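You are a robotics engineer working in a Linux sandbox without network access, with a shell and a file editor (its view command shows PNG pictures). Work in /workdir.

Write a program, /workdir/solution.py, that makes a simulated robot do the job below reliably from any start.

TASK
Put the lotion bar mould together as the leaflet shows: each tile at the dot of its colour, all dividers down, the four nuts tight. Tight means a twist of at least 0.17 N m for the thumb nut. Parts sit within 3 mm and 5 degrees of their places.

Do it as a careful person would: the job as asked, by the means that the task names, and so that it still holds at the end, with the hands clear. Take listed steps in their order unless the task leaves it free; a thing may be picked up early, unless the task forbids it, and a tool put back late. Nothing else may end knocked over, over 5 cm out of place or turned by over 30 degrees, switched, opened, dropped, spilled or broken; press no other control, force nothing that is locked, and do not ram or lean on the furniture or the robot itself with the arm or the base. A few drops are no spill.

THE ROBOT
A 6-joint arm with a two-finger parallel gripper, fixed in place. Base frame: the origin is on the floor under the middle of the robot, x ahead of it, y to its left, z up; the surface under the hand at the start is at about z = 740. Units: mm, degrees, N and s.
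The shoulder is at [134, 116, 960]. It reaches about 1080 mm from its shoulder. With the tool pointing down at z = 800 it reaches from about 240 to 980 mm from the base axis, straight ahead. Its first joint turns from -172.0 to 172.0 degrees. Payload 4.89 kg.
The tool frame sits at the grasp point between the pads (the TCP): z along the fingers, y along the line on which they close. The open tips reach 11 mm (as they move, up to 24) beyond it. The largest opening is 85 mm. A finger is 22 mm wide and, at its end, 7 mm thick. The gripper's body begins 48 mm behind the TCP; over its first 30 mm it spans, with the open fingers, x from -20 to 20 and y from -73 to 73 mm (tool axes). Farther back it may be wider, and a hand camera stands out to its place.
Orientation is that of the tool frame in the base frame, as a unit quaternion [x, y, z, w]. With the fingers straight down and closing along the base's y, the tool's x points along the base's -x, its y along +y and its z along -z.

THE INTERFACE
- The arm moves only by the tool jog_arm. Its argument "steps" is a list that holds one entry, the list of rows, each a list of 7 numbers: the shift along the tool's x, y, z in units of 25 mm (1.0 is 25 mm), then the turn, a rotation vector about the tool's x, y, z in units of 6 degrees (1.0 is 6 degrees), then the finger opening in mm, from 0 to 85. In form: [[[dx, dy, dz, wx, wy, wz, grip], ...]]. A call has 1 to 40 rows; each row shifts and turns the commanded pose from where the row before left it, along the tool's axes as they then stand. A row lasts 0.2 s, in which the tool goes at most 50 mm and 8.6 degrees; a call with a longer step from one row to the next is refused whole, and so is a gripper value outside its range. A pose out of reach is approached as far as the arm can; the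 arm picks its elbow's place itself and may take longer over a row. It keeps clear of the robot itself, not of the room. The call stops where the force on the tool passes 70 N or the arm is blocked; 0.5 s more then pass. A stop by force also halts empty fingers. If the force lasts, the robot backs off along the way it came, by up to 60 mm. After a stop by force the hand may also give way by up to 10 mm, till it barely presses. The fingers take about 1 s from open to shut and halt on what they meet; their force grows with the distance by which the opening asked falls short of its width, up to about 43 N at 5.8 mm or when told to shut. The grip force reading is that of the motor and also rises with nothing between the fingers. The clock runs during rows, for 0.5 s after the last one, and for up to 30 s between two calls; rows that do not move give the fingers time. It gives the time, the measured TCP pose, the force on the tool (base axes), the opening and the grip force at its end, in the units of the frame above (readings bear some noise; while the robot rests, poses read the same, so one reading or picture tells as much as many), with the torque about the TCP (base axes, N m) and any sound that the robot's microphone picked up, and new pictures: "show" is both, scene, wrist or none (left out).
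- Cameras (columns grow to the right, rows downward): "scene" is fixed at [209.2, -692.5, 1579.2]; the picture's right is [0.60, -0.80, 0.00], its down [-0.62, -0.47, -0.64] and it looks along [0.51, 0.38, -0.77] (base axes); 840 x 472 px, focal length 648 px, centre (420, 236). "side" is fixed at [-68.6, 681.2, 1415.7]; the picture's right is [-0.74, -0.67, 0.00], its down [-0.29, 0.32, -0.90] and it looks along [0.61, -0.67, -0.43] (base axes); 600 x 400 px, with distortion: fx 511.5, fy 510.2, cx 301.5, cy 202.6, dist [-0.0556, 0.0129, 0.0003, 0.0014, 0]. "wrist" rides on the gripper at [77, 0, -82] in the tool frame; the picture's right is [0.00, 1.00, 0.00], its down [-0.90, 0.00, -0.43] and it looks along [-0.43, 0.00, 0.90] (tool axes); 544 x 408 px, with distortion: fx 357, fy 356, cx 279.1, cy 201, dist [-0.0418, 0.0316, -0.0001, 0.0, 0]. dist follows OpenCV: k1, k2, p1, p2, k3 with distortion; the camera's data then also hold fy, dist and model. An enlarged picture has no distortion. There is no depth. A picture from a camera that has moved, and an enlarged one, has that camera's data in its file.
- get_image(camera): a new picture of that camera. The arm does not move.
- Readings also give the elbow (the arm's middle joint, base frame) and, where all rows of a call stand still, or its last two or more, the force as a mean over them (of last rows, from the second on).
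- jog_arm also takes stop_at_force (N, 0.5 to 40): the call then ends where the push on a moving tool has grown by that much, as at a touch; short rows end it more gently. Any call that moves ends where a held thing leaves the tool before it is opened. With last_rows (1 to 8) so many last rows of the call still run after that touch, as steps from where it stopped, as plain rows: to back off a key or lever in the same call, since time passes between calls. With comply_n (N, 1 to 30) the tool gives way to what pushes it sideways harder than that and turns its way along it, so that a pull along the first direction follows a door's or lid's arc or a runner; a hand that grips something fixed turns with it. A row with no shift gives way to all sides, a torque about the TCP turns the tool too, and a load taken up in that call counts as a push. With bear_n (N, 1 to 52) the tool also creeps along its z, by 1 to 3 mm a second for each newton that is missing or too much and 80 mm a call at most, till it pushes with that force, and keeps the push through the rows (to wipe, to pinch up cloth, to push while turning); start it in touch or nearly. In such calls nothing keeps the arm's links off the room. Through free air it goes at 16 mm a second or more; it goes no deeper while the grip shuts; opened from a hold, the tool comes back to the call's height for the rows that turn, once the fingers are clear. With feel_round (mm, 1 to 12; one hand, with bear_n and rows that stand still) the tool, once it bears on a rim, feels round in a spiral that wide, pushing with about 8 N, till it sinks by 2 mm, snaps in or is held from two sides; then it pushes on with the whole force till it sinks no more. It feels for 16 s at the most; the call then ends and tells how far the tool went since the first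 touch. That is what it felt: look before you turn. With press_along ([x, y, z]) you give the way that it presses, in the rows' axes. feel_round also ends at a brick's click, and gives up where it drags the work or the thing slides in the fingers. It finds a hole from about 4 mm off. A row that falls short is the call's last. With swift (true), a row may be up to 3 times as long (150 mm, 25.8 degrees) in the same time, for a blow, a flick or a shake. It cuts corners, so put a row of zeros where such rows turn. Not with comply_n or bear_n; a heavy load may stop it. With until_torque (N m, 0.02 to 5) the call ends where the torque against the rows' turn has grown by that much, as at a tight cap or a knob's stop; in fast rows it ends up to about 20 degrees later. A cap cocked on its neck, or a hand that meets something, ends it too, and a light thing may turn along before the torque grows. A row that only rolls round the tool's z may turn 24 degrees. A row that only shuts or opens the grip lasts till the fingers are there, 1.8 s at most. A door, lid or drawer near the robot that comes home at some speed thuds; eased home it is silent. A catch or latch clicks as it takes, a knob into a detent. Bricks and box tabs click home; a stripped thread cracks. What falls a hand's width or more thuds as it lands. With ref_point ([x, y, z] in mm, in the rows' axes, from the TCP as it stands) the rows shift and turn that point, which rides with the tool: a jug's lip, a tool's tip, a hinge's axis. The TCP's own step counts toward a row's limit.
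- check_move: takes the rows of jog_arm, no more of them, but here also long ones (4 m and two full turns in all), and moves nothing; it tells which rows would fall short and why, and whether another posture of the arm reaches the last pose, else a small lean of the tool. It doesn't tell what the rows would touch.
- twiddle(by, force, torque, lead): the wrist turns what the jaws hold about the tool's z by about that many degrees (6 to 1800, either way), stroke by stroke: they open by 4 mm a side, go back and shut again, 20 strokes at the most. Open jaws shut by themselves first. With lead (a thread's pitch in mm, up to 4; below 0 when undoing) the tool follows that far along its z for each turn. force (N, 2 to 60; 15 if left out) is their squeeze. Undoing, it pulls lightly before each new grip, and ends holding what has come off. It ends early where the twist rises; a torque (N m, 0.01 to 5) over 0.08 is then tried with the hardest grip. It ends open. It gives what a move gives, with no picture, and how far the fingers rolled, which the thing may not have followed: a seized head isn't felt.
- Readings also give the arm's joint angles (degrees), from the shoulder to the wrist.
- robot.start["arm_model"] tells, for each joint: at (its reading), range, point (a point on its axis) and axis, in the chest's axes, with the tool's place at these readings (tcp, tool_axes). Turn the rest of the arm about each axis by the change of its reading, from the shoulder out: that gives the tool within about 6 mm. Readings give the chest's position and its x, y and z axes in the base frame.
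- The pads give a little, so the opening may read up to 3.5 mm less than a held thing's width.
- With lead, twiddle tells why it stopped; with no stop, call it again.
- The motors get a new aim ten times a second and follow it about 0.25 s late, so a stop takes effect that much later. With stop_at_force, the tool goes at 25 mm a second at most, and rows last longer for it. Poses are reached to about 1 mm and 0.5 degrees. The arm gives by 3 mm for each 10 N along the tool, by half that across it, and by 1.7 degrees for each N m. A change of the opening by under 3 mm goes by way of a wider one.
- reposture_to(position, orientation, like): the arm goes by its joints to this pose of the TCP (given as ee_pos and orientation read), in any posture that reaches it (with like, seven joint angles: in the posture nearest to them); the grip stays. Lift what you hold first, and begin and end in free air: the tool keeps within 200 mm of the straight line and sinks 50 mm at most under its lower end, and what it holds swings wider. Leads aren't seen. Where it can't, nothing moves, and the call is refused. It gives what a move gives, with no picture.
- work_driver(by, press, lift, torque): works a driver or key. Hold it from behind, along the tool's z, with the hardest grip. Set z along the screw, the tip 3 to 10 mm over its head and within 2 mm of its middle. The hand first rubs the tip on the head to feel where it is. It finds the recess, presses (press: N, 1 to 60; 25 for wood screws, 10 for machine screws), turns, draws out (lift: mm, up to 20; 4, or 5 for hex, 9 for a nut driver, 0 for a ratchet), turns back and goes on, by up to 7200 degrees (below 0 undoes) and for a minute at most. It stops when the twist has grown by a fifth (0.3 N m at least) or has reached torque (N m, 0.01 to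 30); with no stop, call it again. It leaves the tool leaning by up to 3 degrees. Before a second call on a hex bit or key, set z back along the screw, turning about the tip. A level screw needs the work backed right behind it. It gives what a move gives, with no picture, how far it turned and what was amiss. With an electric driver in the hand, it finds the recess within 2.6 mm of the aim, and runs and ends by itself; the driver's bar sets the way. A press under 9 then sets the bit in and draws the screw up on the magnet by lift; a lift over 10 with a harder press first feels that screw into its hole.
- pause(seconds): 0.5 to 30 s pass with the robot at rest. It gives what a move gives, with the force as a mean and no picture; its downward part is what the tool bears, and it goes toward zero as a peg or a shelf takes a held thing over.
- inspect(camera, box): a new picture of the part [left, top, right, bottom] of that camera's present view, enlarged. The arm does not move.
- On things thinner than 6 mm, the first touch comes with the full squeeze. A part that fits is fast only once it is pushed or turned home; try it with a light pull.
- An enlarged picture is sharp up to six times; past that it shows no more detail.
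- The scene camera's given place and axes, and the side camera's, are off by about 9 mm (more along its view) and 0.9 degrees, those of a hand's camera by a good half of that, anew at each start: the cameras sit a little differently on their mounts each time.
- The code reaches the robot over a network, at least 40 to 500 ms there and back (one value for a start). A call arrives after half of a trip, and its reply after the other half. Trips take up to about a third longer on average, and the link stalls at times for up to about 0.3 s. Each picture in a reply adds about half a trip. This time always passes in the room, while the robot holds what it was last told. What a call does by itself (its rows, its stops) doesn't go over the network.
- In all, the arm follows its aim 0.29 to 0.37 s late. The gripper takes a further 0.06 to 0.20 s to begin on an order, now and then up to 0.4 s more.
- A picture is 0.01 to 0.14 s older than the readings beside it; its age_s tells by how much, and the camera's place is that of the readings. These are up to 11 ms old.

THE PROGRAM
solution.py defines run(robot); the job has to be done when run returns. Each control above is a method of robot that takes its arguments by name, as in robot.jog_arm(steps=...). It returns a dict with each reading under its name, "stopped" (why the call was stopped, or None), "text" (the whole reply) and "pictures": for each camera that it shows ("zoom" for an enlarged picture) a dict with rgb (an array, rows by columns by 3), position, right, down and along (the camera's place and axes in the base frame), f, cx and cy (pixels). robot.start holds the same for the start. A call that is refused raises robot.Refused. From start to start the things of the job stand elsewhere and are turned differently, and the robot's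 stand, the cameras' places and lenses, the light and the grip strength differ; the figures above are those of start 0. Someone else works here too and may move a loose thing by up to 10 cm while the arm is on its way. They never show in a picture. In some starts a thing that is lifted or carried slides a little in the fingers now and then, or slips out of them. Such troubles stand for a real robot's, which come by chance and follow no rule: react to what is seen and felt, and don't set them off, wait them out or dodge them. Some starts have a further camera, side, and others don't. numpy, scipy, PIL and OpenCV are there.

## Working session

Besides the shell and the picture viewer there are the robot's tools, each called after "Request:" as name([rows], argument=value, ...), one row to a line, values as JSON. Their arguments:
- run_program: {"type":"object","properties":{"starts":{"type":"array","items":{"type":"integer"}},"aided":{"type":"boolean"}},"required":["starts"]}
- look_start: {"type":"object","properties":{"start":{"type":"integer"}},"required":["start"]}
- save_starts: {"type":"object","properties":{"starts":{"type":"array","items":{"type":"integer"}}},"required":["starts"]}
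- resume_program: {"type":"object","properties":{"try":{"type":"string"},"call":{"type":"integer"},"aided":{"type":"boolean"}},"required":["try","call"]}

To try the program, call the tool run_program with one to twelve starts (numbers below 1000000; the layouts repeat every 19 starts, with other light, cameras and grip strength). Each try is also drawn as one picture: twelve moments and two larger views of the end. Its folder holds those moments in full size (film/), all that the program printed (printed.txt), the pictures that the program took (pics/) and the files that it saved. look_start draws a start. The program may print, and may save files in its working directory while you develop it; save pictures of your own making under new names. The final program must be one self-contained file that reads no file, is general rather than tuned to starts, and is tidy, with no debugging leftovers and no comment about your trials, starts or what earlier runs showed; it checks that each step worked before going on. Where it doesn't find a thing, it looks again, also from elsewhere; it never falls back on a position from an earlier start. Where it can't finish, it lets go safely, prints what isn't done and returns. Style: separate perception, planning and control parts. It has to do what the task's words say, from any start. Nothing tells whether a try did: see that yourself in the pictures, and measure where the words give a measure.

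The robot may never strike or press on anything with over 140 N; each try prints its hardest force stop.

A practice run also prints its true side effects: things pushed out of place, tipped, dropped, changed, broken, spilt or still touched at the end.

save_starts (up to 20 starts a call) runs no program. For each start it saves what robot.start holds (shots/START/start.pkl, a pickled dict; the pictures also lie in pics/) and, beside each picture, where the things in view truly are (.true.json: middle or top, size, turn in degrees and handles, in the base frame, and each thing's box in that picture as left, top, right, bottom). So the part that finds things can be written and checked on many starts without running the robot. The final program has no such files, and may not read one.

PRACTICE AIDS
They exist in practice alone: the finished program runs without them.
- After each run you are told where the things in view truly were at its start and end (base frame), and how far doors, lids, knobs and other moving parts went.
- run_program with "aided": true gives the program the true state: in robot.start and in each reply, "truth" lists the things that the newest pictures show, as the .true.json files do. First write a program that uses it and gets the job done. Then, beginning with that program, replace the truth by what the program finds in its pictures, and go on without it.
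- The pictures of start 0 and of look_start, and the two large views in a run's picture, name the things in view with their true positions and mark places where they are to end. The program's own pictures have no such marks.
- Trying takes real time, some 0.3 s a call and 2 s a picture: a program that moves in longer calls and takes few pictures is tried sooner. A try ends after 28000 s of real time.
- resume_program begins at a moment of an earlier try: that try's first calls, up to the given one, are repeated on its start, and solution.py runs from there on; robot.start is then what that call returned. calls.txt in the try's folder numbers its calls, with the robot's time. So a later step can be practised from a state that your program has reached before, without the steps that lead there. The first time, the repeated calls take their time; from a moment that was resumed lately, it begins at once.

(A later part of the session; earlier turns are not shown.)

View /tmp/m1.png

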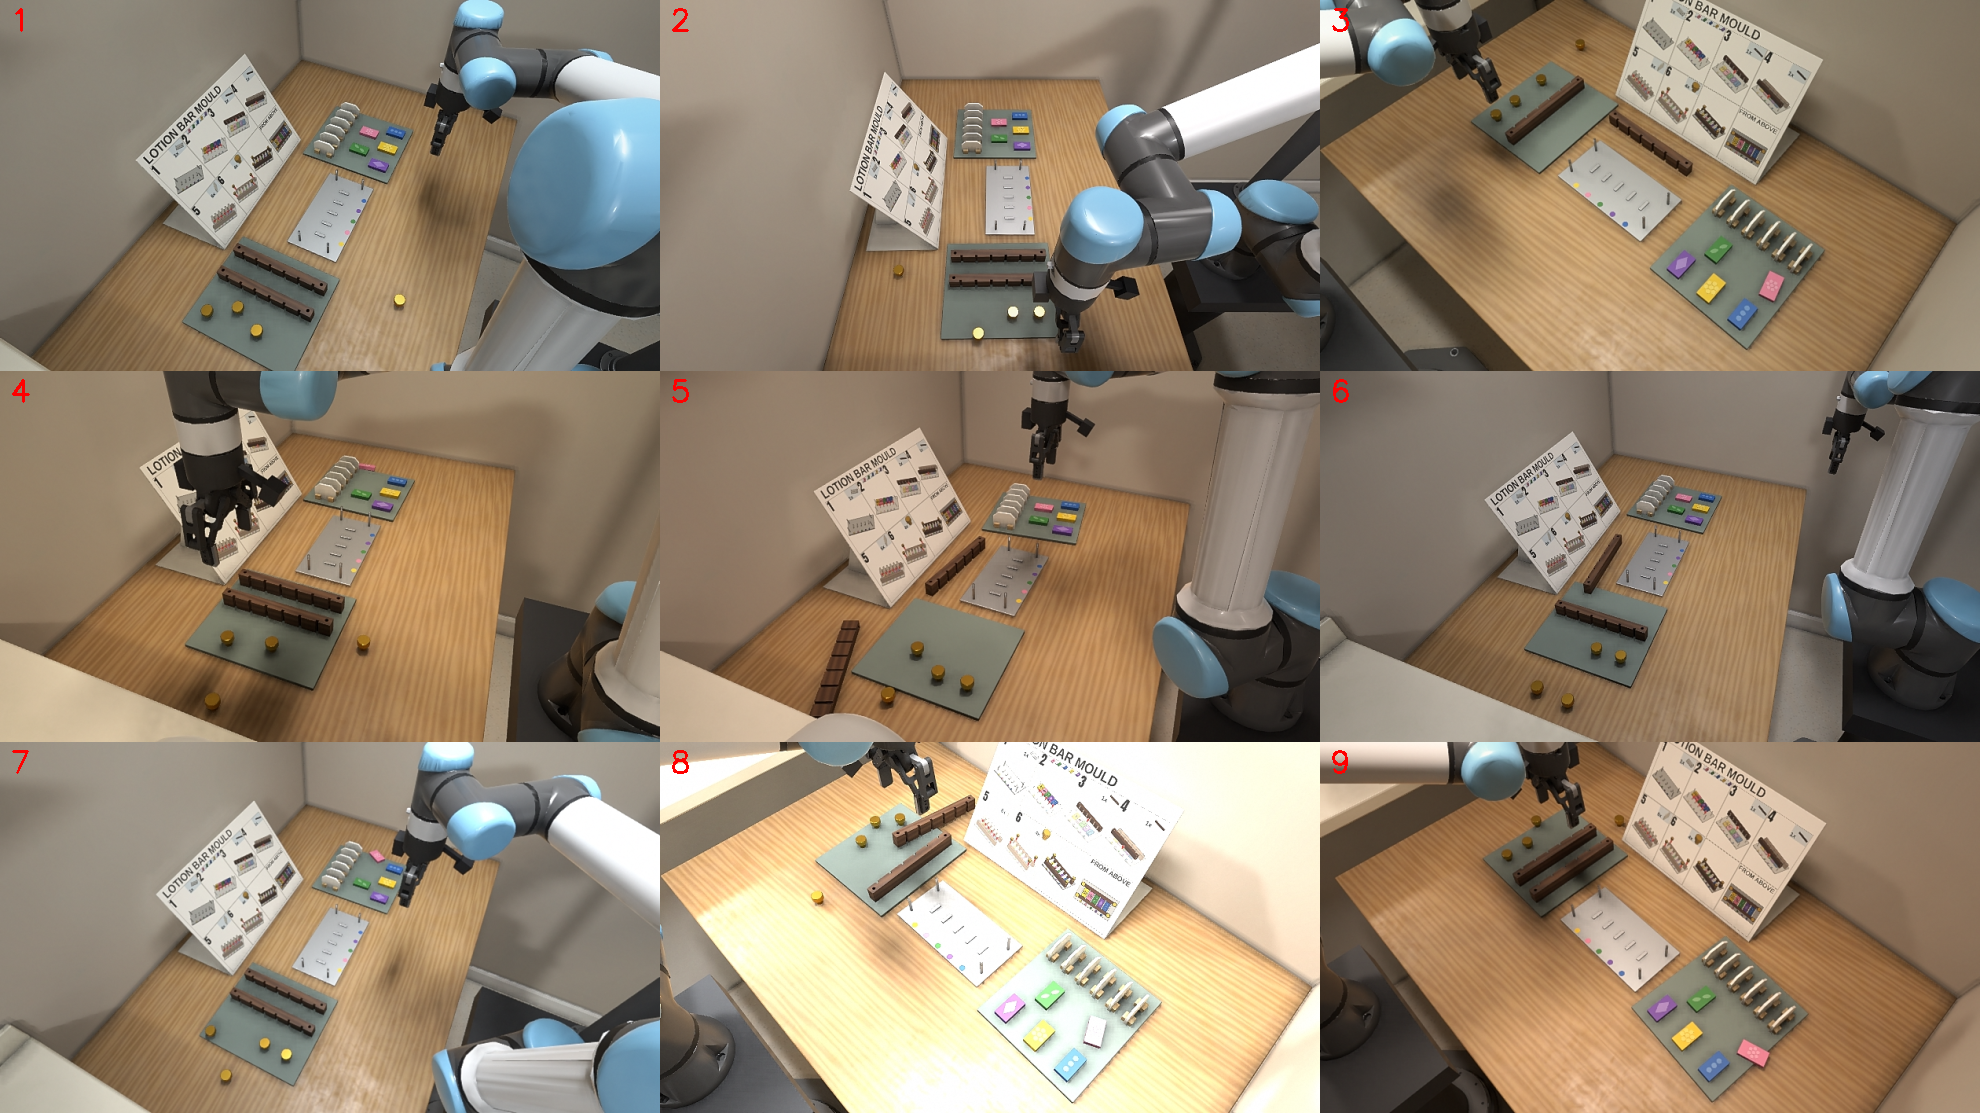

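View /tmp/m2.png

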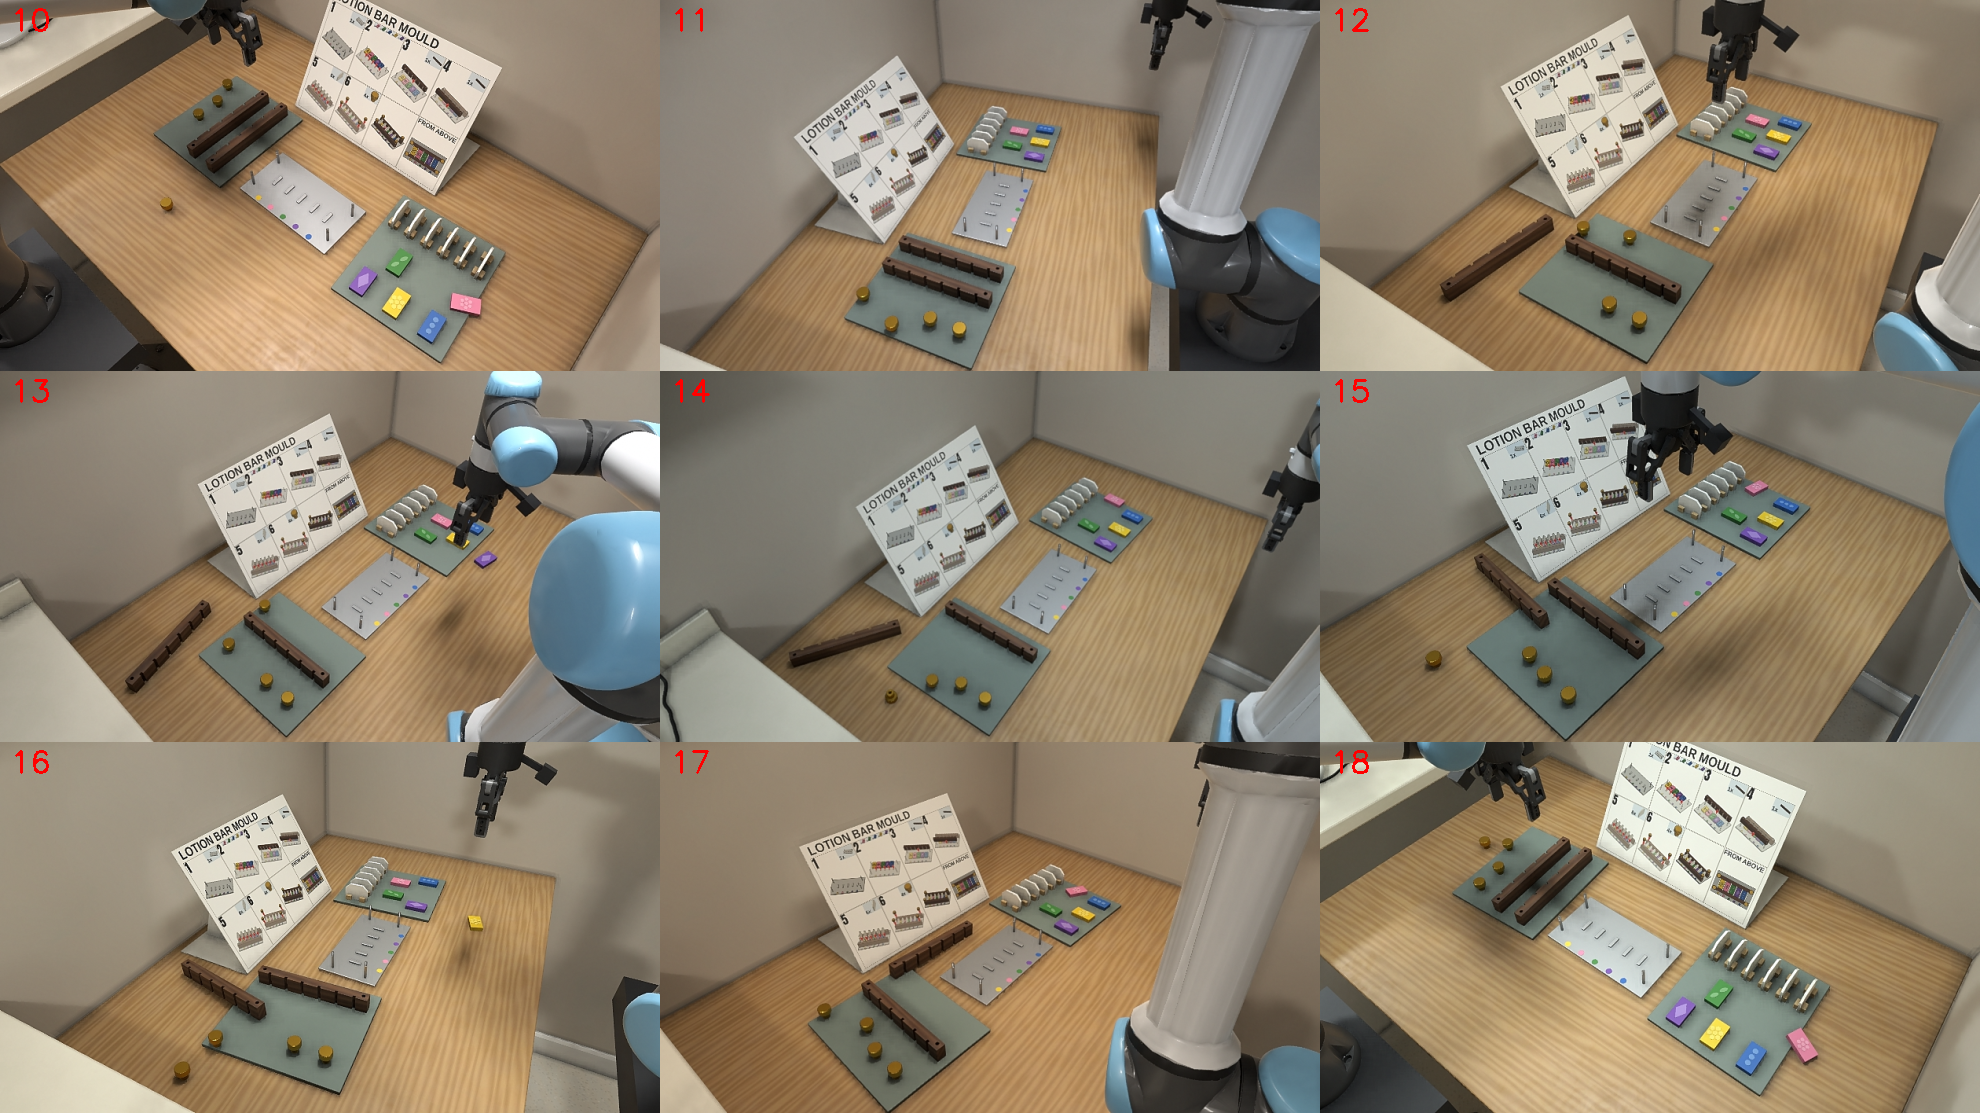

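```bash
mkdir -p /workdir/dev; cd /workdir; cat > dev/ex_common.py <<'E'
import numpy as np, cv2, pickle, json
from scipy.spatial.transform import Rotation as Rot
def down(yaw=0.0, pitch=0.0):
    # yaw about base z; pitch about tool y
    return Rot.from_euler('z',yaw,degrees=True)*Rot.from_quat([0,1,0,0])*Rot.from_euler('y',pitch,degrees=True)
class Arm:
    def __init__(s,robot):
        s.r=robot; s.last=robot.start
        s.p=np.array(s.last['ee_pos'],float); s.R=Rot.from_quat(s.last['orientation']); s.g=float(s.last['gripper_width'])
        s.g=min(s.g,85)
    def rows(s,p,R,g,step=45,ang=8):
        d=np.array(p,float)-s.p; rv=(s.R.inv()*R).as_rotvec(degrees=True)
        n=int(max(1,np.ceil(np.linalg.norm(d)/step),np.ceil(np.linalg.norm(rv)/ang)))
        out=[]
        for i in range(n):
            Ri=s.R*Rot.from_rotvec(rv*i/n,degrees=True)
            out.append([*map(float,Ri.inv().apply(d/n)/25),*map(float,rv/n/6),float(g)])
        return out
    def go(s,p=None,R=None,g=None,step=45,ang=8,hold=0,**kw):
        p=s.p if p is None else np.array(p,float); R=s.R if R is None else R; g=s.g if g is None else g
        rows=s.rows(p,R,g,step,ang)+[[0,0,0,0,0,0,float(g)]]*hold
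        for k in range(0,len(rows),40):
            s.last=s.r.jog_arm(steps=[rows[k:k+40]],**kw)
            if s.last['stopped']: break
        s.g=g
        if s.last['stopped']:
            print('STOP',s.last['stopped']); s.p=np.array(s.last['ee_pos'],float); s.R=Rot.from_quat(s.last['orientation'])
        else: s.p=p; s.R=R
        l=s.last
        print('go',np.round(p,1),'->',l['ee_pos'],l['orientation'],'F',l['wrist_force'],'M',l['moment'],'w',l['gripper_width'],l['finger_force'],'t',l['time_s'])
        return s.last
def save(name,pic,extra=None):
    cv2.imwrite(name+'.png',pic['rgb'][:,:,::-1])
    d={k:(v.tolist() if hasattr(v,'tolist') else v) for k,v in pic.items() if k!='rgb'}
    if extra: d.update(extra)
    json.dump(d,open(name+'.json','w'))
E
cat dev/ex_common.py - > solution.py <<'E'
def run(robot):
    a=Arm(robot)
    print(json.dumps(robot.start.get('truth'))[:3000])
    r=robot.inspect(camera='scene',box=[370,0,660,250]); print(r['text']); save('leaf_scene',r['pictures']['zoom'])
    for i,(x0,y0) in enumerate([(400,0),(500,30),(385,70),(480,110)]):
        r=robot.inspect(camera='scene',box=[x0,y0,x0+150,y0+120]); save(f'leaf_scene{i}',r['pictures']['zoom'])
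    a.go([660,-248,1000],down(0,-25))
    a.go([660,-248,1000],down(0,-35))
    r=robot.get_image(camera='wrist'); print(r['text']); save('w0',r['pictures']['wrist'])
    a.go([683,-248,900],down(0,0))
    r=robot.get_image(camera='wrist'); save('w1',r['pictures']['wrist'])
    r=robot.inspect(camera='wrist',box=[0,0,544,408]); print(r['text']); save('w1z',r['pictures']['zoom'])
    r=robot.inspect(camera='wrist',box=[0,68,272,272]); save('w1z2',r['pictures']['zoom'])
    a.go([683,-248,900],down(0,0),g=0)
    r=robot.get_image(camera='wrist'); save('w2',r['pictures']['wrist'])
    a.go([720,-520,920],down(0,0),g=85)
    r=robot.get_image(camera='wrist'); save('w3',r['pictures']['wrist'])
    a.go([780,-520,860],down(0,0),g=85)
    r=robot.inspect(camera='wrist',box=[136,68,408,272]); save('w3z',r['pictures']['zoom'])
    a.go([720,-520,920],down(0,0),g=85)
    a.go([720,20,920],down(0,0),g=85)
    r=robot.get_image(camera='wrist'); save('w4',r['pictures']['wrist'])
    print(json.dumps(r.get('truth'))[:3000])
E
```

```text
(no output)
```

Request:
run_program(starts=[0], aided=true)

```text
start 0: the program ran to its end; ended at 21 s after 21 calls; force stops 0; side effects: none; picture: runs/002_start0/film.png
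truly, at the start (base frame, mm): mould base middle [683.0, -248.0, 766.0], turned -90.0 degrees; purple stamp tile middle [633.0, -453.0, 754.0], turned -90.0 degrees; yellow stamp tile middle [633.0, -528.0, 754.0], turned -90.0 degrees; blue stamp tile middle [633.0, -603.0, 754.0], turned -90.0 degrees; green stamp tile middle [708.0, -488.0, 754.0], turned -90.0 degrees; pink stamp tile middle [708.0, -568.0, 754.0], turned -90.0 degrees; grooved wall middle [723.0, -42.0, 765.0], turned 0.0 degrees; grooved wall middle [723.0, 23.0, 765.0], turned 0.0 degrees; divider plate middle [798.0, -433.0, 772.0], turned -90.0 degrees; divider plate middle [798.0, -471.0, 772.0], turned -90.0 degrees; divider plate middle [798.0, -509.0, 772.0], turned -90.0 degrees; divider plate middle [798.0, -547.0, 772.0], turned -90.0 degrees; divider plate middle [798.0, -585.0, 772.0], turned -90.0 degrees; divider plate middle [798.0, -623.0, 772.0], turned -90.0 degrees; thumb nut middle [633.0, 102.0, 762.0], turned 180.0 degrees; thumb nut middle [693.0, 102.0, 762.0], turned 180.0 degrees
truly, at the end (base frame, mm): mould base middle [683.0, -248.0, 766.0], turned -90.0 degrees; purple stamp tile middle [633.0, -453.0, 754.0], turned -90.0 degrees; yellow stamp tile middle [633.0, -528.0, 754.0], turned -90.0 degrees; blue stamp tile middle [633.0, -603.0, 754.0], turned -90.0 degrees; green stamp tile middle [708.0, -488.0, 754.0], turned -90.0 degrees; pink stamp tile middle [708.0, -568.0, 754.0], turned -90.0 degrees; grooved wall middle [723.0, -42.0, 765.0], turned 0.0 degrees; grooved wall middle [723.0, 23.0, 765.0], turned 0.0 degrees; divider plate middle [798.0, -433.0, 772.0], turned -90.0 degrees; divider plate middle [798.0, -471.0, 772.0], turned -90.0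 degrees; divider plate middle [798.0, -509.0, 772.0], turned -90.0 degrees; divider plate middle [798.0, -547.0, 772.0], turned -90.0 degrees; divider plate middle [798.0, -585.0, 772.0], turned -90.0 degrees; divider plate middle [798.0, -623.0, 772.0], turned -90.0 degrees; thumb nut middle [633.0, 102.0, 762.0], turned 180.0 degrees; thumb nut middle [693.0, 102.0, 762.0], turned 180.0 degrees
, 0.0, 0.001] F [-0.6, 1.3, -0.9] M [0.02, -0.02, 0.0] w 84.7 0.0 t 17.5
go [720.  20. 920.] -> [720.0, 20.6, 919.9] [-0.002, 1.0, -0.001, 0.0] F [-0.4, 0.6, 0.5] M [-0.02, 0.03, -0.01] w 84.7 0.0 t 20.8
[{"name": "mould base", "centre": [683.0, -248.0, 766.0], "size": [250.0, 136.0, 52.0], "yaw": -90.0, "tilt": 0, "foot_top_z": [740.0, 792.0]}, {"name": "purple stamp tile", "centre": [633.0, -453.0, 754.0], "size": [31.0, 54.0, 11.0], "yaw": -90.0, "tilt": 0, "foot_top_z": [749.0, 760.0]}, {"name": "yellow stamp tile", "centre": [633.0, -528.0, 754.0], "size": [31.0, 54.0, 11.0], "yaw": -90.0, "tilt": 0, "foot_top_z": [749.0, 760.0]}, {"name": "blue stamp tile", "centre": [633.0, -603.0, 754.0], "size": [31.0, 54.0, 11.0], "yaw": -90.0, "tilt": 0, "foot_top_z": [749.0, 760.0]}, {"name": "green stamp tile", "centre": [708.0, -488.0, 754.0], "size": [31.0, 54.0, 11.0], "yaw": -90.0, "tilt": 0, "foot_top_z": [749.0, 760.0]}, {"name": "pink stamp tile", "centre": [708.0, -568.0, 754.0], "size": [31.0, 54.0, 11.0], "yaw": -90.0, "tilt": 0, "foot_top_z": [749.0, 760.0]}, {"name": "grooved wall", "centre": [723.0, -42.0, 765.0], "size": [240.0, 20.0, 33.0], "yaw": 0.0, "tilt": 0, "foot_top_z": [749.0, 782.0]}, {"name": "grooved wall", "centre": [723.0, 23.0, 765.0], "size": [240.0, 20.0, 33.0], "yaw": 0.0, "tilt": 0, "foot_top_z": [749.0, 782.0]}, {"name": "divider plate", "centre":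 [798.0, -433.0, 772.0], "size": [5.0, 65.0, 47.0], "yaw": -90.0, "tilt": 0, "foot_top_z": [749.0, 796.0]}, {"name": "divider plate", "centre": [798.0, -471.0, 772.0], "size": [5.0, 65.0, 47.0], "yaw": -90.0, "tilt": 0, "foot_top_z": [749.0, 796.0]}, {"name": "divider plate", "centre": [798.0, -509.0, 772.0], "size": [5.0, 65.0, 47.0], "yaw": -90.0, "tilt": 0, "foot_top_z": [749.0, 796.0]}, {"name": "divider plate", "centre": [798.0, -547.0, 772.0], "size": [5.0, 65.0, 47.0], "yaw": -90.0, "tilt": 0, "foot_top_z": [749.0, 796.0]}, {"name": "divider plate", "centre": [798.0, -585.0, 772.0], "size": [5.0, 65.0, 47.0], "yaw": -90.0, "tilt": 0, "foot_top_z": [749.0, 796.0]}, {"name": "divider plate", "centre": [798.0, -623.0, 772.0], "size": [5.0, 65.0, 47.0], "yaw": -90.0, "tilt": 0, "foot_top_z": [749.0, 796.0]}, {"name": "thumb nut", "centre": [633.0, 102.0, 762.0], "size": [25.0, 25.0, 26.0], "yaw": 180.0, "tilt": 0, "foot_top_z": [749.0, 774.0]}, {"name": "thumb nut", "centre": [693.0, 102.0, 762.0], "size": [25.0, 25.0, 26.0], "yaw": 180.0, "tilt": 0, "foot_top_z": [749.0, 774.0]}]
```

```bash
cd /workdir/runs/002_start0; ls . pics film; cut -c1-250 printed.txt; cat calls.txt | cut -c1-200; cat w1z.json; cat w1z2.json; cat w1.json; python3 -c "
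import cv2,glob
for f in glob.glob('*.png'): print(f,cv2.imread(f).shape)"
```

```text
.:
calls.txt
film
film.png
leaf_scene.json
leaf_scene.png
leaf_scene0.json
leaf_scene0.png
leaf_scene1.json
leaf_scene1.png
leaf_scene2.json
leaf_scene2.png
leaf_scene3.json
leaf_scene3.png
pics
printed.txt
solution.py
w0.json
w0.png
w1.json
w1.png
w1z.json
w1z.png
w1z2.json
w1z2.png
w2.json
w2.png
w3.json
w3.png
w3z.json
w3z.png
w4.json
w4.png

film:
00_0s.png
01_0s.png
02_5s.png
03_5s.png
04_5s.png
05_11s.png
06_11s.png
07_18s.png
08_18s.png
09_18s.png
10_21s.png
11_21s.png

pics:
000_scene.json
000_scene.png
000_side.json
000_side.png
000_wrist.json
000_wrist.png
001_zoom.json
001_zoom.png
002_zoom.json
002_zoom.png
003_zoom.json
003_zoom.png
004_zoom.json
004_zoom.png
005_zoom.json
005_zoom.png
009_wrist.json
009_wrist.png
011_wrist.json
011_wrist.png
012_zoom.json
012_zoom.png
013_zoom.json
013_zoom.png
016_wrist.json
016_wrist.png
018_wrist.json
018_wrist.png
020_zoom.json
020_zoom.png
024_wrist.json
024_wrist.png
[{"name": "mould base", "centre": [683.0, -248.0, 766.0], "size": [250.0, 136.0, 52.0], "yaw": -90.0, "tilt": 0, "foot_top_z": [740.0, 792.0]}, {"name": "purple stamp tile", "centre": [633.0, -453.0, 754.0], "size": [31.0, 54.0, 11.0], "yaw": -90.0, 
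1.89 times; it has an f, cx and cy of its own
go [ 660. -248. 1000.] -> [660.6, -249.4, 1000.3] [-0.001, 0.977, -0.001, 0.213] F [0.6, 0.5, -0.1] M [0.06, -0.05, 0.05] w 85.0 0.0 t 3.9
go [ 660. -248. 1000.] -> [660.1, -248.9, 1000.5] [-0.001, 0.954, -0.002, 0.301] F [0.8, -0.3, -0.7] M [0.02, -0.02, -0.01] w 85.0 0.0 t 5.2
taken
go [ 683. -248.  900.] -> [683.3, -248.9, 900.2] [-0.002, 1.0, 0.0, 0.0] F [0.6, -0.1, 0.1] M [0.02, 0.01, 0.0] w 85.0 0.0 t 7.5
0.99 times; it has an f, cx and cy of its own
go [ 683. -248.  900.] -> [683.2, -248.9, 900.4] [-0.002, 1.0, 0.0, 0.0] F [0.0, 1.0, 0.1] M [0.0, 0.0, -0.03] w 0.0 34.6 t 10.8
go [ 720. -520.  920.] -> [719.1, -520.2, 921.5] [-0.002, 1.0, -0.001, 0.001] F [-0.3, 0.3, -0.5] M [0.05, -0.05, 0.04] w 84.7 0.1 t 13.8
go [ 780. -520.  860.] -> [779.2, -520.5, 861.1] [-0.002, 1.0, -0.002, 0.0] F [-0.7, 0.2, -0.2] M [0.05, 0.02, 0.03] w 84.7 0.0 t 15.7
go [ 720. -520.  920.] -> [720.1, -520.1, 920.0] [-0.002, 1.0, 0.0, 0.001] F [-0.6, 1.3, -0.9] M [0.02, -0.02, 0.0] w 84.7 0.0 t 17.5
go [720.  20. 920.] -> [720.0, 20.6, 919.9] [-0.002, 1.0, -0.001, 0.0] F [-0.4, 0.6, 0.5] M [-0.02, 0.03, -0.01] w 84.7 0.0 t 20.8
[{"name": "mould base", "centre": [683.0, -248.0, 766.0], "size": [250.0, 136.0, 52.0], "yaw": -90.0, "tilt": 0, "foot_top_z": [740.0, 792.0]}, {"name": "purple stamp tile", "centre": [633.0, -453.0, 754.0], "size": [31.0, 54.0, 11.0], "yaw": -90.0, 
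1 0.2 s inspect
2 0.6 s inspect
3 1.0 s inspect
4 1.4 s inspect
5 1.8 s inspect
6 3.9 s jog_arm
7 5.2 s jog_arm
8 5.5 s get_image
9 7.5 s jog_arm
10 7.8 s get_image
11 8.2 s inspect
12 8.6 s inspect
13 10.8 s jog_arm
14 11.2 s get_image
15 13.8 s jog_arm
16 14.1 s get_image
17 15.7 s jog_arm
18 16.0 s inspect
19 17.5 s jog_arm
20 20.8 s jog_arm
21 21.1 s get_image
{"position": [606.9, -248.0, 981.6], "right": [-0.0028, 1.0, 0.0009], "down": [0.903, 0.0021, 0.4297], "along": [0.4297, 0.002, -0.903], "f": 352.2, "cx": 279.0, "cy": 201.7, "age_s": 0.03}{"position": [606.9, -248.0, 981.6], "right": [-0.0028, 1.0, 0.0009], "down": [0.9029, 0.0021, 0.4298], "along": [0.4298, 0.002, -0.9029], "f": 703.8, "cx": 557.9, "cy": 266.8, "age_s": 0.033}{"position": [606.9, -248.0, 981.6], "right": [-0.0028, 1.0, 0.0009], "down": [0.9032, 0.0021, 0.4292], "along": [0.4292, 0.002, -0.9033], "f": 357.0, "cx": 279.1, "cy": 201.0, "fy": 356.0, "dist": [-0.0418, 0.0316, -0.0001, 0.0, 0.0], "model": "radial", "age_s": 0.04}leaf_scene1.png (472, 840, 3)
w2.png (408, 544, 3)
w1z2.png (410, 544, 3)
leaf_scene0.png (472, 840, 3)
leaf_scene.png (472, 840, 3)
w1z.png (410, 544, 3)
w4.png (408, 544, 3)
leaf_scene3.png (472, 840, 3)
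w0.png (408, 544, 3)
leaf_scene2.png (472, 840, 3)
w3.png (408, 544, 3)
w1.png (408, 544, 3)
w3z.png (410, 544, 3)
film.png (1000, 1280, 3)
```

View /workdir/runs/002_start0/film.png

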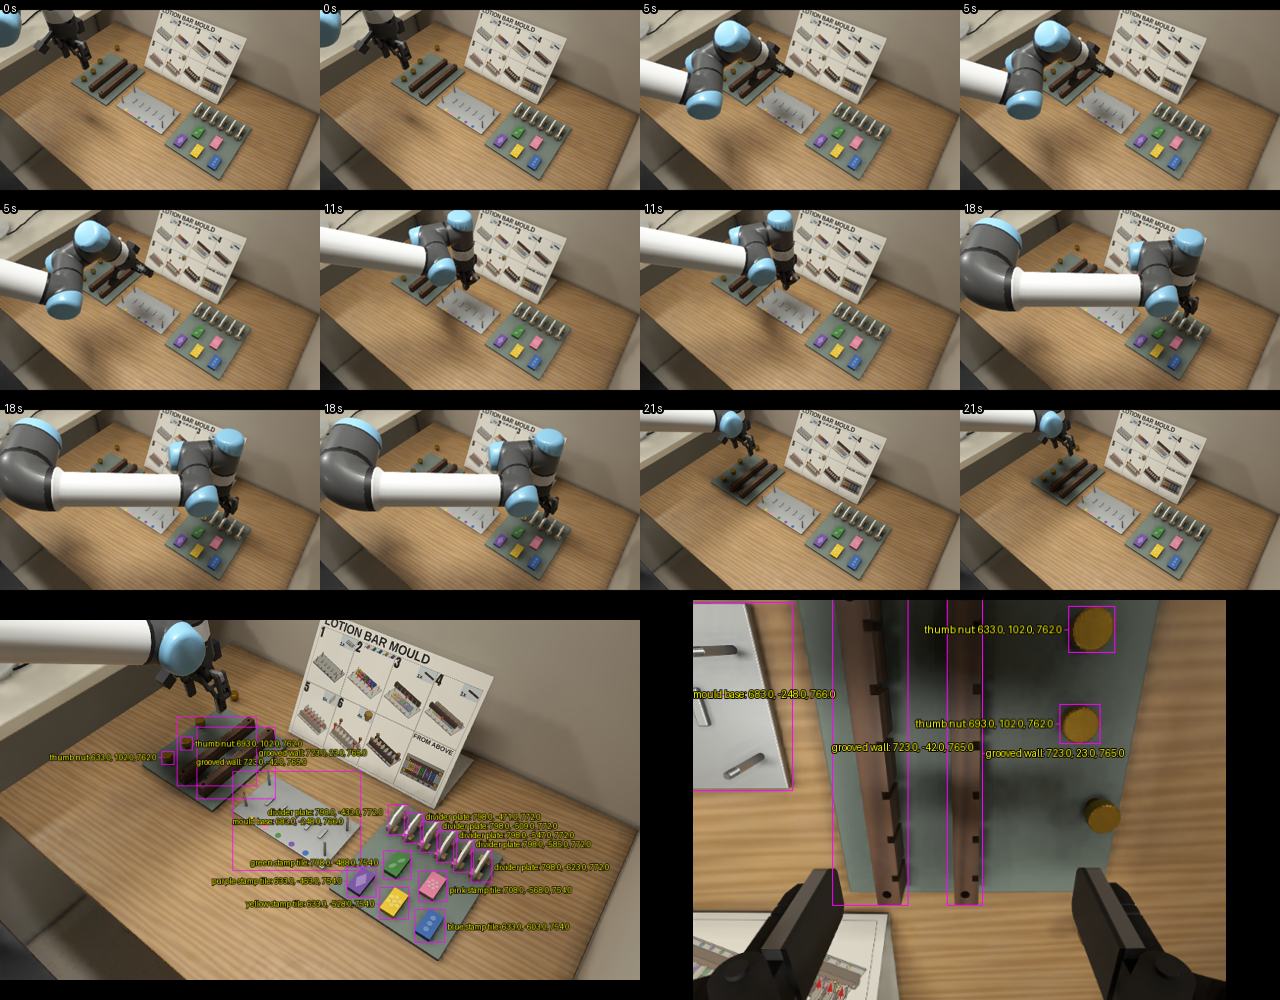

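```bash
cd /workdir/runs/002_start0; python3 -c "
import cv2,numpy as np
r=lambda n:cv2.imread(n+'.png')
cv2.imwrite('/tmp/m1.png',np.vstack([np.hstack([r('leaf_scene0'),r('leaf_scene1')]),np.hstack([r('leaf_scene2'),r('leaf_scene3')])]))
f=lambda n:r(n)[:408]
cv2.imwrite('/tmp/m2.png',np.vstack([np.hstack([f('w0'),f('w1'),f('w1z2')]),np.hstack([f('w2'),f('w3'),f('w3z')])]))
"
```

```text
(no output)
```

View /tmp/m1.png

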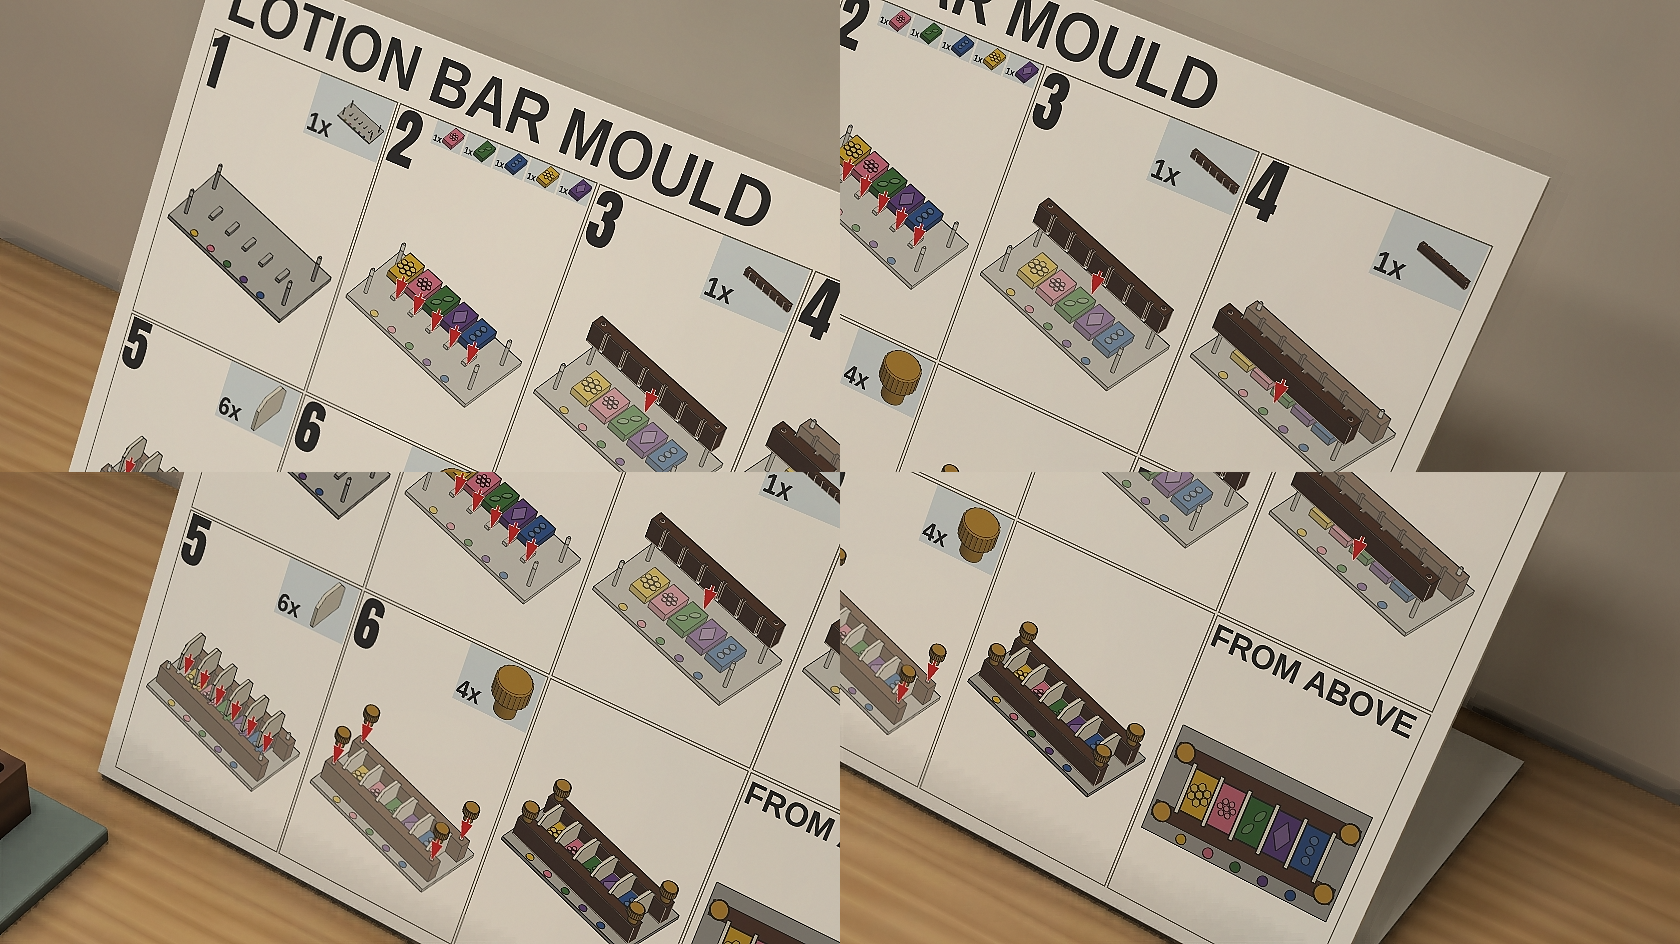

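View /tmp/m2.png

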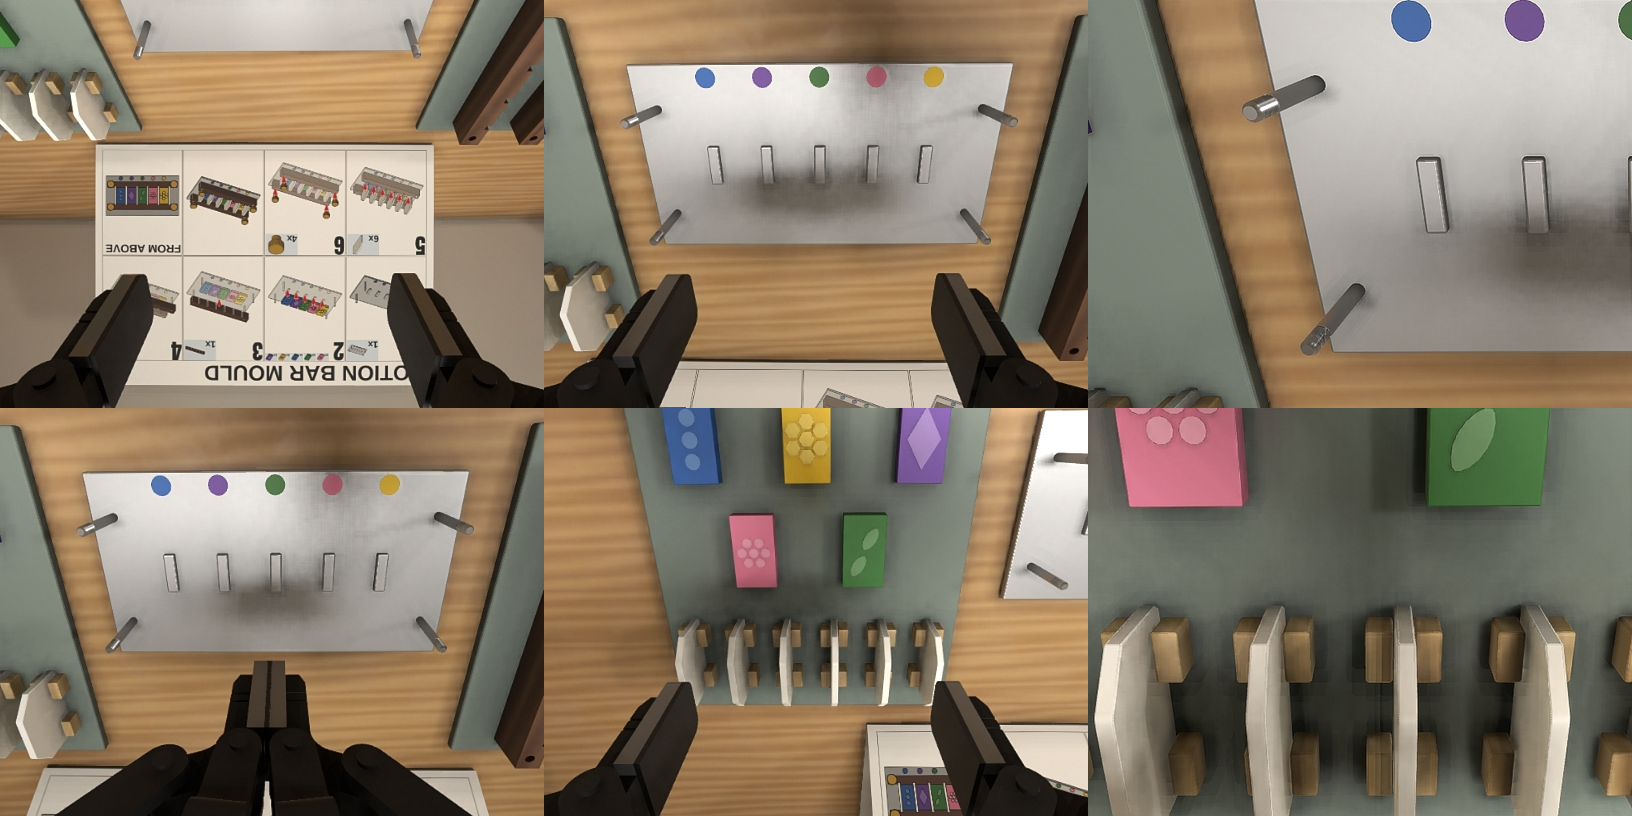

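```bash
cd /workdir; python3 -c "
import cv2,numpy as np
ims=[cv2.resize(cv2.imread(f'shots/{i}/pics/000_wrist.png'),(380,285),interpolation=cv2.INTER_AREA) for i in range(19)]
ims.append(ims[0]*0)
for i in range(19): cv2.putText(ims[i],str(i),(10,30),0,1,(0,0,255),2)
cv2.imwrite('/tmp/m1.png',np.vstack([np.hstack(ims[k:k+5]) for k in range(0,20,5)]))
"
```

```text
(no output)
```

View /tmp/m1.png

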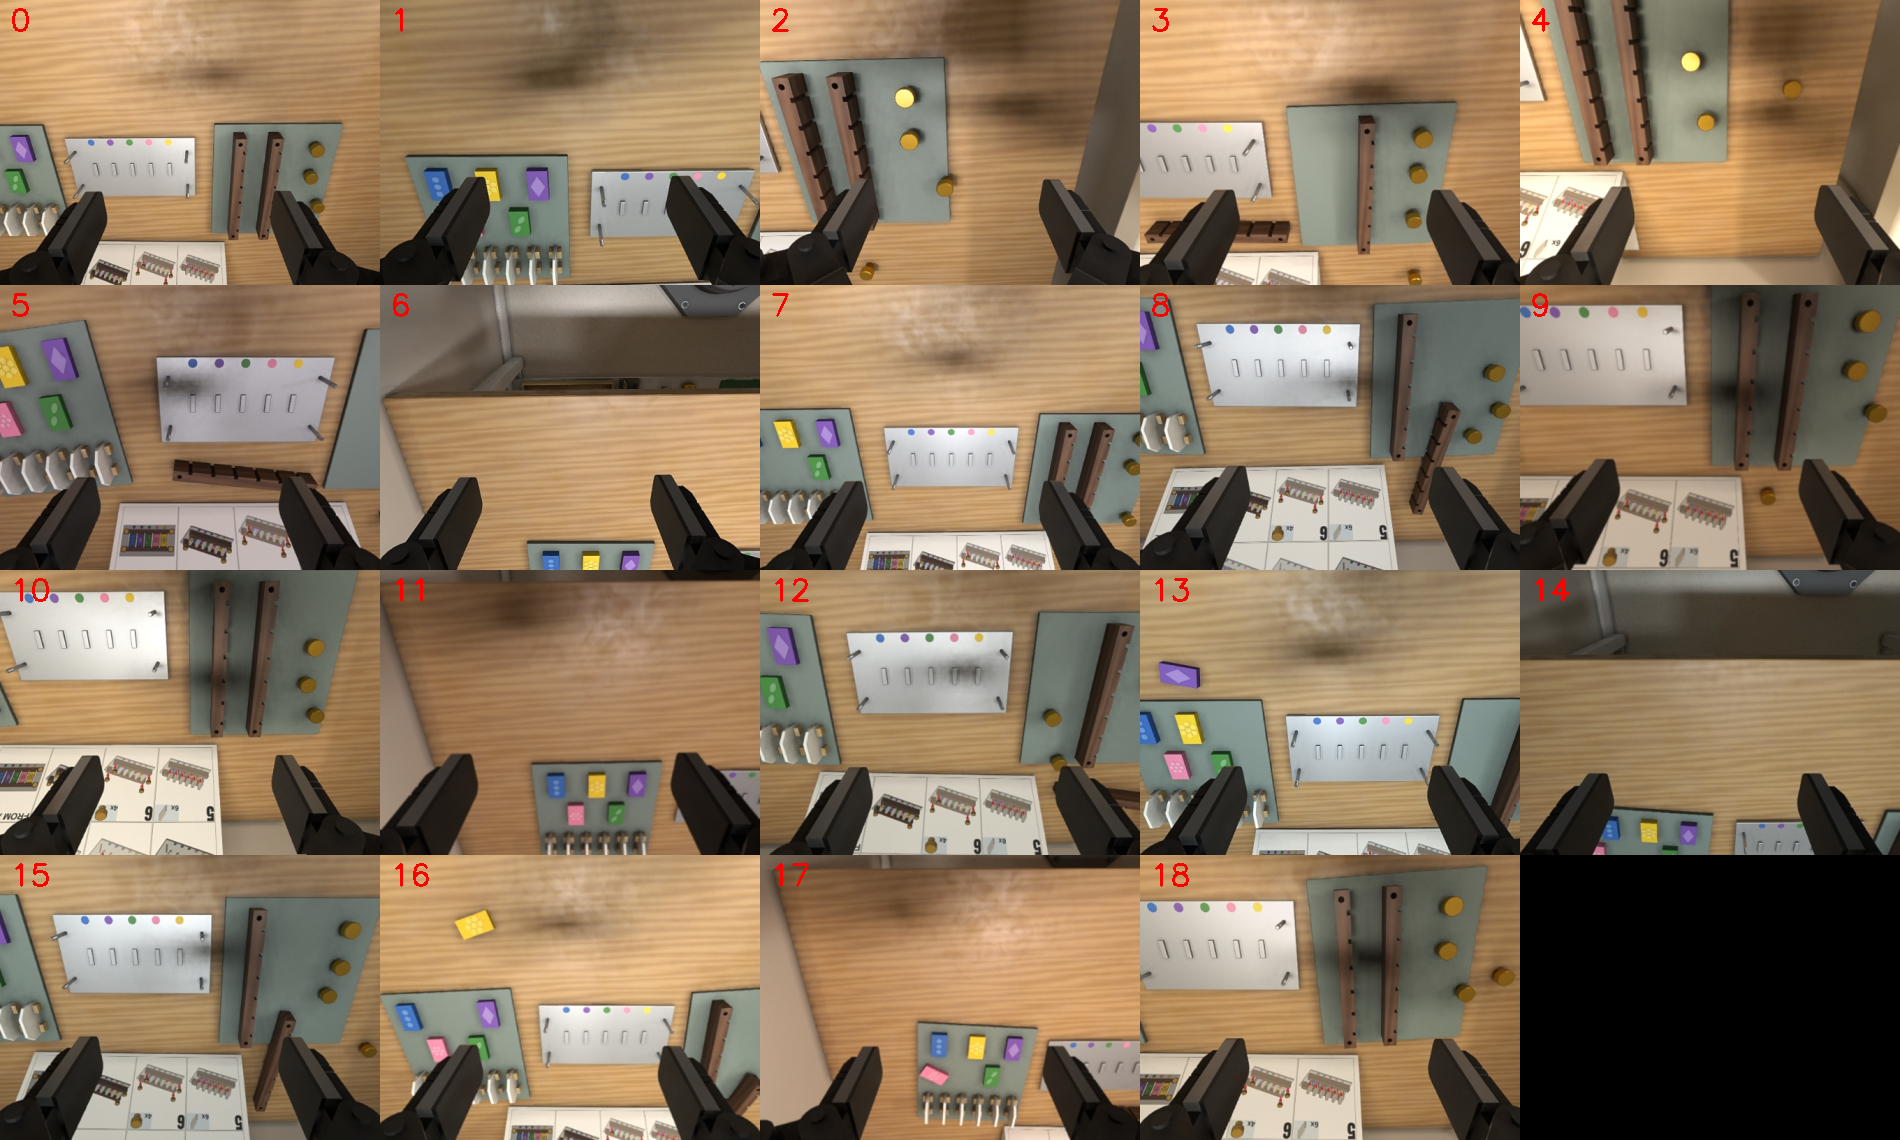

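Request:
look_start(start=14)

```text
time_s: 0.0
ee_pos: [291.7, -417.8, 1007.1]
orientation: [0.0, 1.0, 0.0, 0.0]
wrist_force: [0.2, 0.8, -0.8]
moment: [0.0, 0.0, -0.02]
gripper_width: 85.3
finger_force: 0.2
joint angles: [-77.3, -1.2, 0.0, 111.5, 110.3, 90.0, -77.3]
elbow: [66.7, 10.4, 1386.8]
chest position: [0.0, -0.2, 959.9]
chest axes: [[1.0, 0.0, 0.0], [0.0, 1.0, 0.0], [0.0, 0.0, 1.0]]
pictures: runs/003_start14/pics/000_scene.png, runs/003_start14/pics/000_wrist.png, runs/003_start14/pics/000_side.png
```

```bash
cd /workdir; cat >> dev/ex_common.py <<'E'
CAM=np.array([77,0,-82.]); CAMR=np.array([[0,1,0],[-0.9032,0,-0.4293],[-0.4293,0,0.9032]])
def look_pose(target,dist,yaw,pitch):
    R=down(yaw,pitch); c=np.array(target,float)-dist*R.apply(CAMR[2])
    return c-R.apply(CAM),R
def shot(a,name,zoom=None,c=(272,204)):
    if zoom:
        w,h=272/zoom,204/zoom
        r=a.r.inspect(camera='wrist',box=[c[0]-w,c[1]-h,c[0]+w,c[1]+h]); p=r['pictures']['zoom']
    else:
        r=a.r.get_image(camera='wrist'); p=r['pictures']['wrist']
    save(name,p,dict(ee=r.get('ee_pos',a.last['ee_pos']),q=r.get('orientation',a.last['orientation']),keys=list(r.keys())))
    return p
E
cat dev/ex_common.py - > solution.py <<'E'
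def run(robot):
    a=Arm(robot)
    a.go([400,-400,1007])
    T=np.array([660,-248,745.])
    for i,(d,y,p) in enumerate([(260,0,0),(260,0,25),(260,45,10),(300,90,10),(260,-45,10),(300,-90,10),(380,0,10),(260,0,-20)]):
        P,R=look_pose(T,d,y,p); a.go(P,R,hold=2); shot(a,f'c{i}')
    # close views
    for n,T,d,y,p,z in [('stud',[645,-138,770],190,0,-30,3),('rib',[683,-248,748],190,0,-30,3),('rib2',[683,-248,748],200,60,-20,3),('rib3',[683,-248,748],190,0,25,3),
                        ('div',[803,-460,770],220,-85,-25,2.5),('div2',[795,-498,770],190,-5,25,2.5),
                        ('tile',[637,-465,754],190,-5,-30,3),('tile2',[637,-465,754],190,-80,-25,3),
                        ('wall',[640,-41,770],190,-90,-25,3),('wall2',[630,-41,782],190,0,25,3),('nut',[633,103,762],190,0,-30,4)]:
        P,R=look_pose(T,d,y,p)
        a.go([a.p[0],a.p[1],max(a.p[2],900)]); a.go([P[0],P[1],max(P[2],900)],R); a.go(P,R,hold=2); shot(a,n,z)
    a.go([a.p[0],a.p[1],1000]); a.go([800,150,1000],down(0,0)); shot(a,'far')
    r=robot.get_image(camera='side'); save('side',r['pictures']['side'])
E
```

```text
(no output)
```

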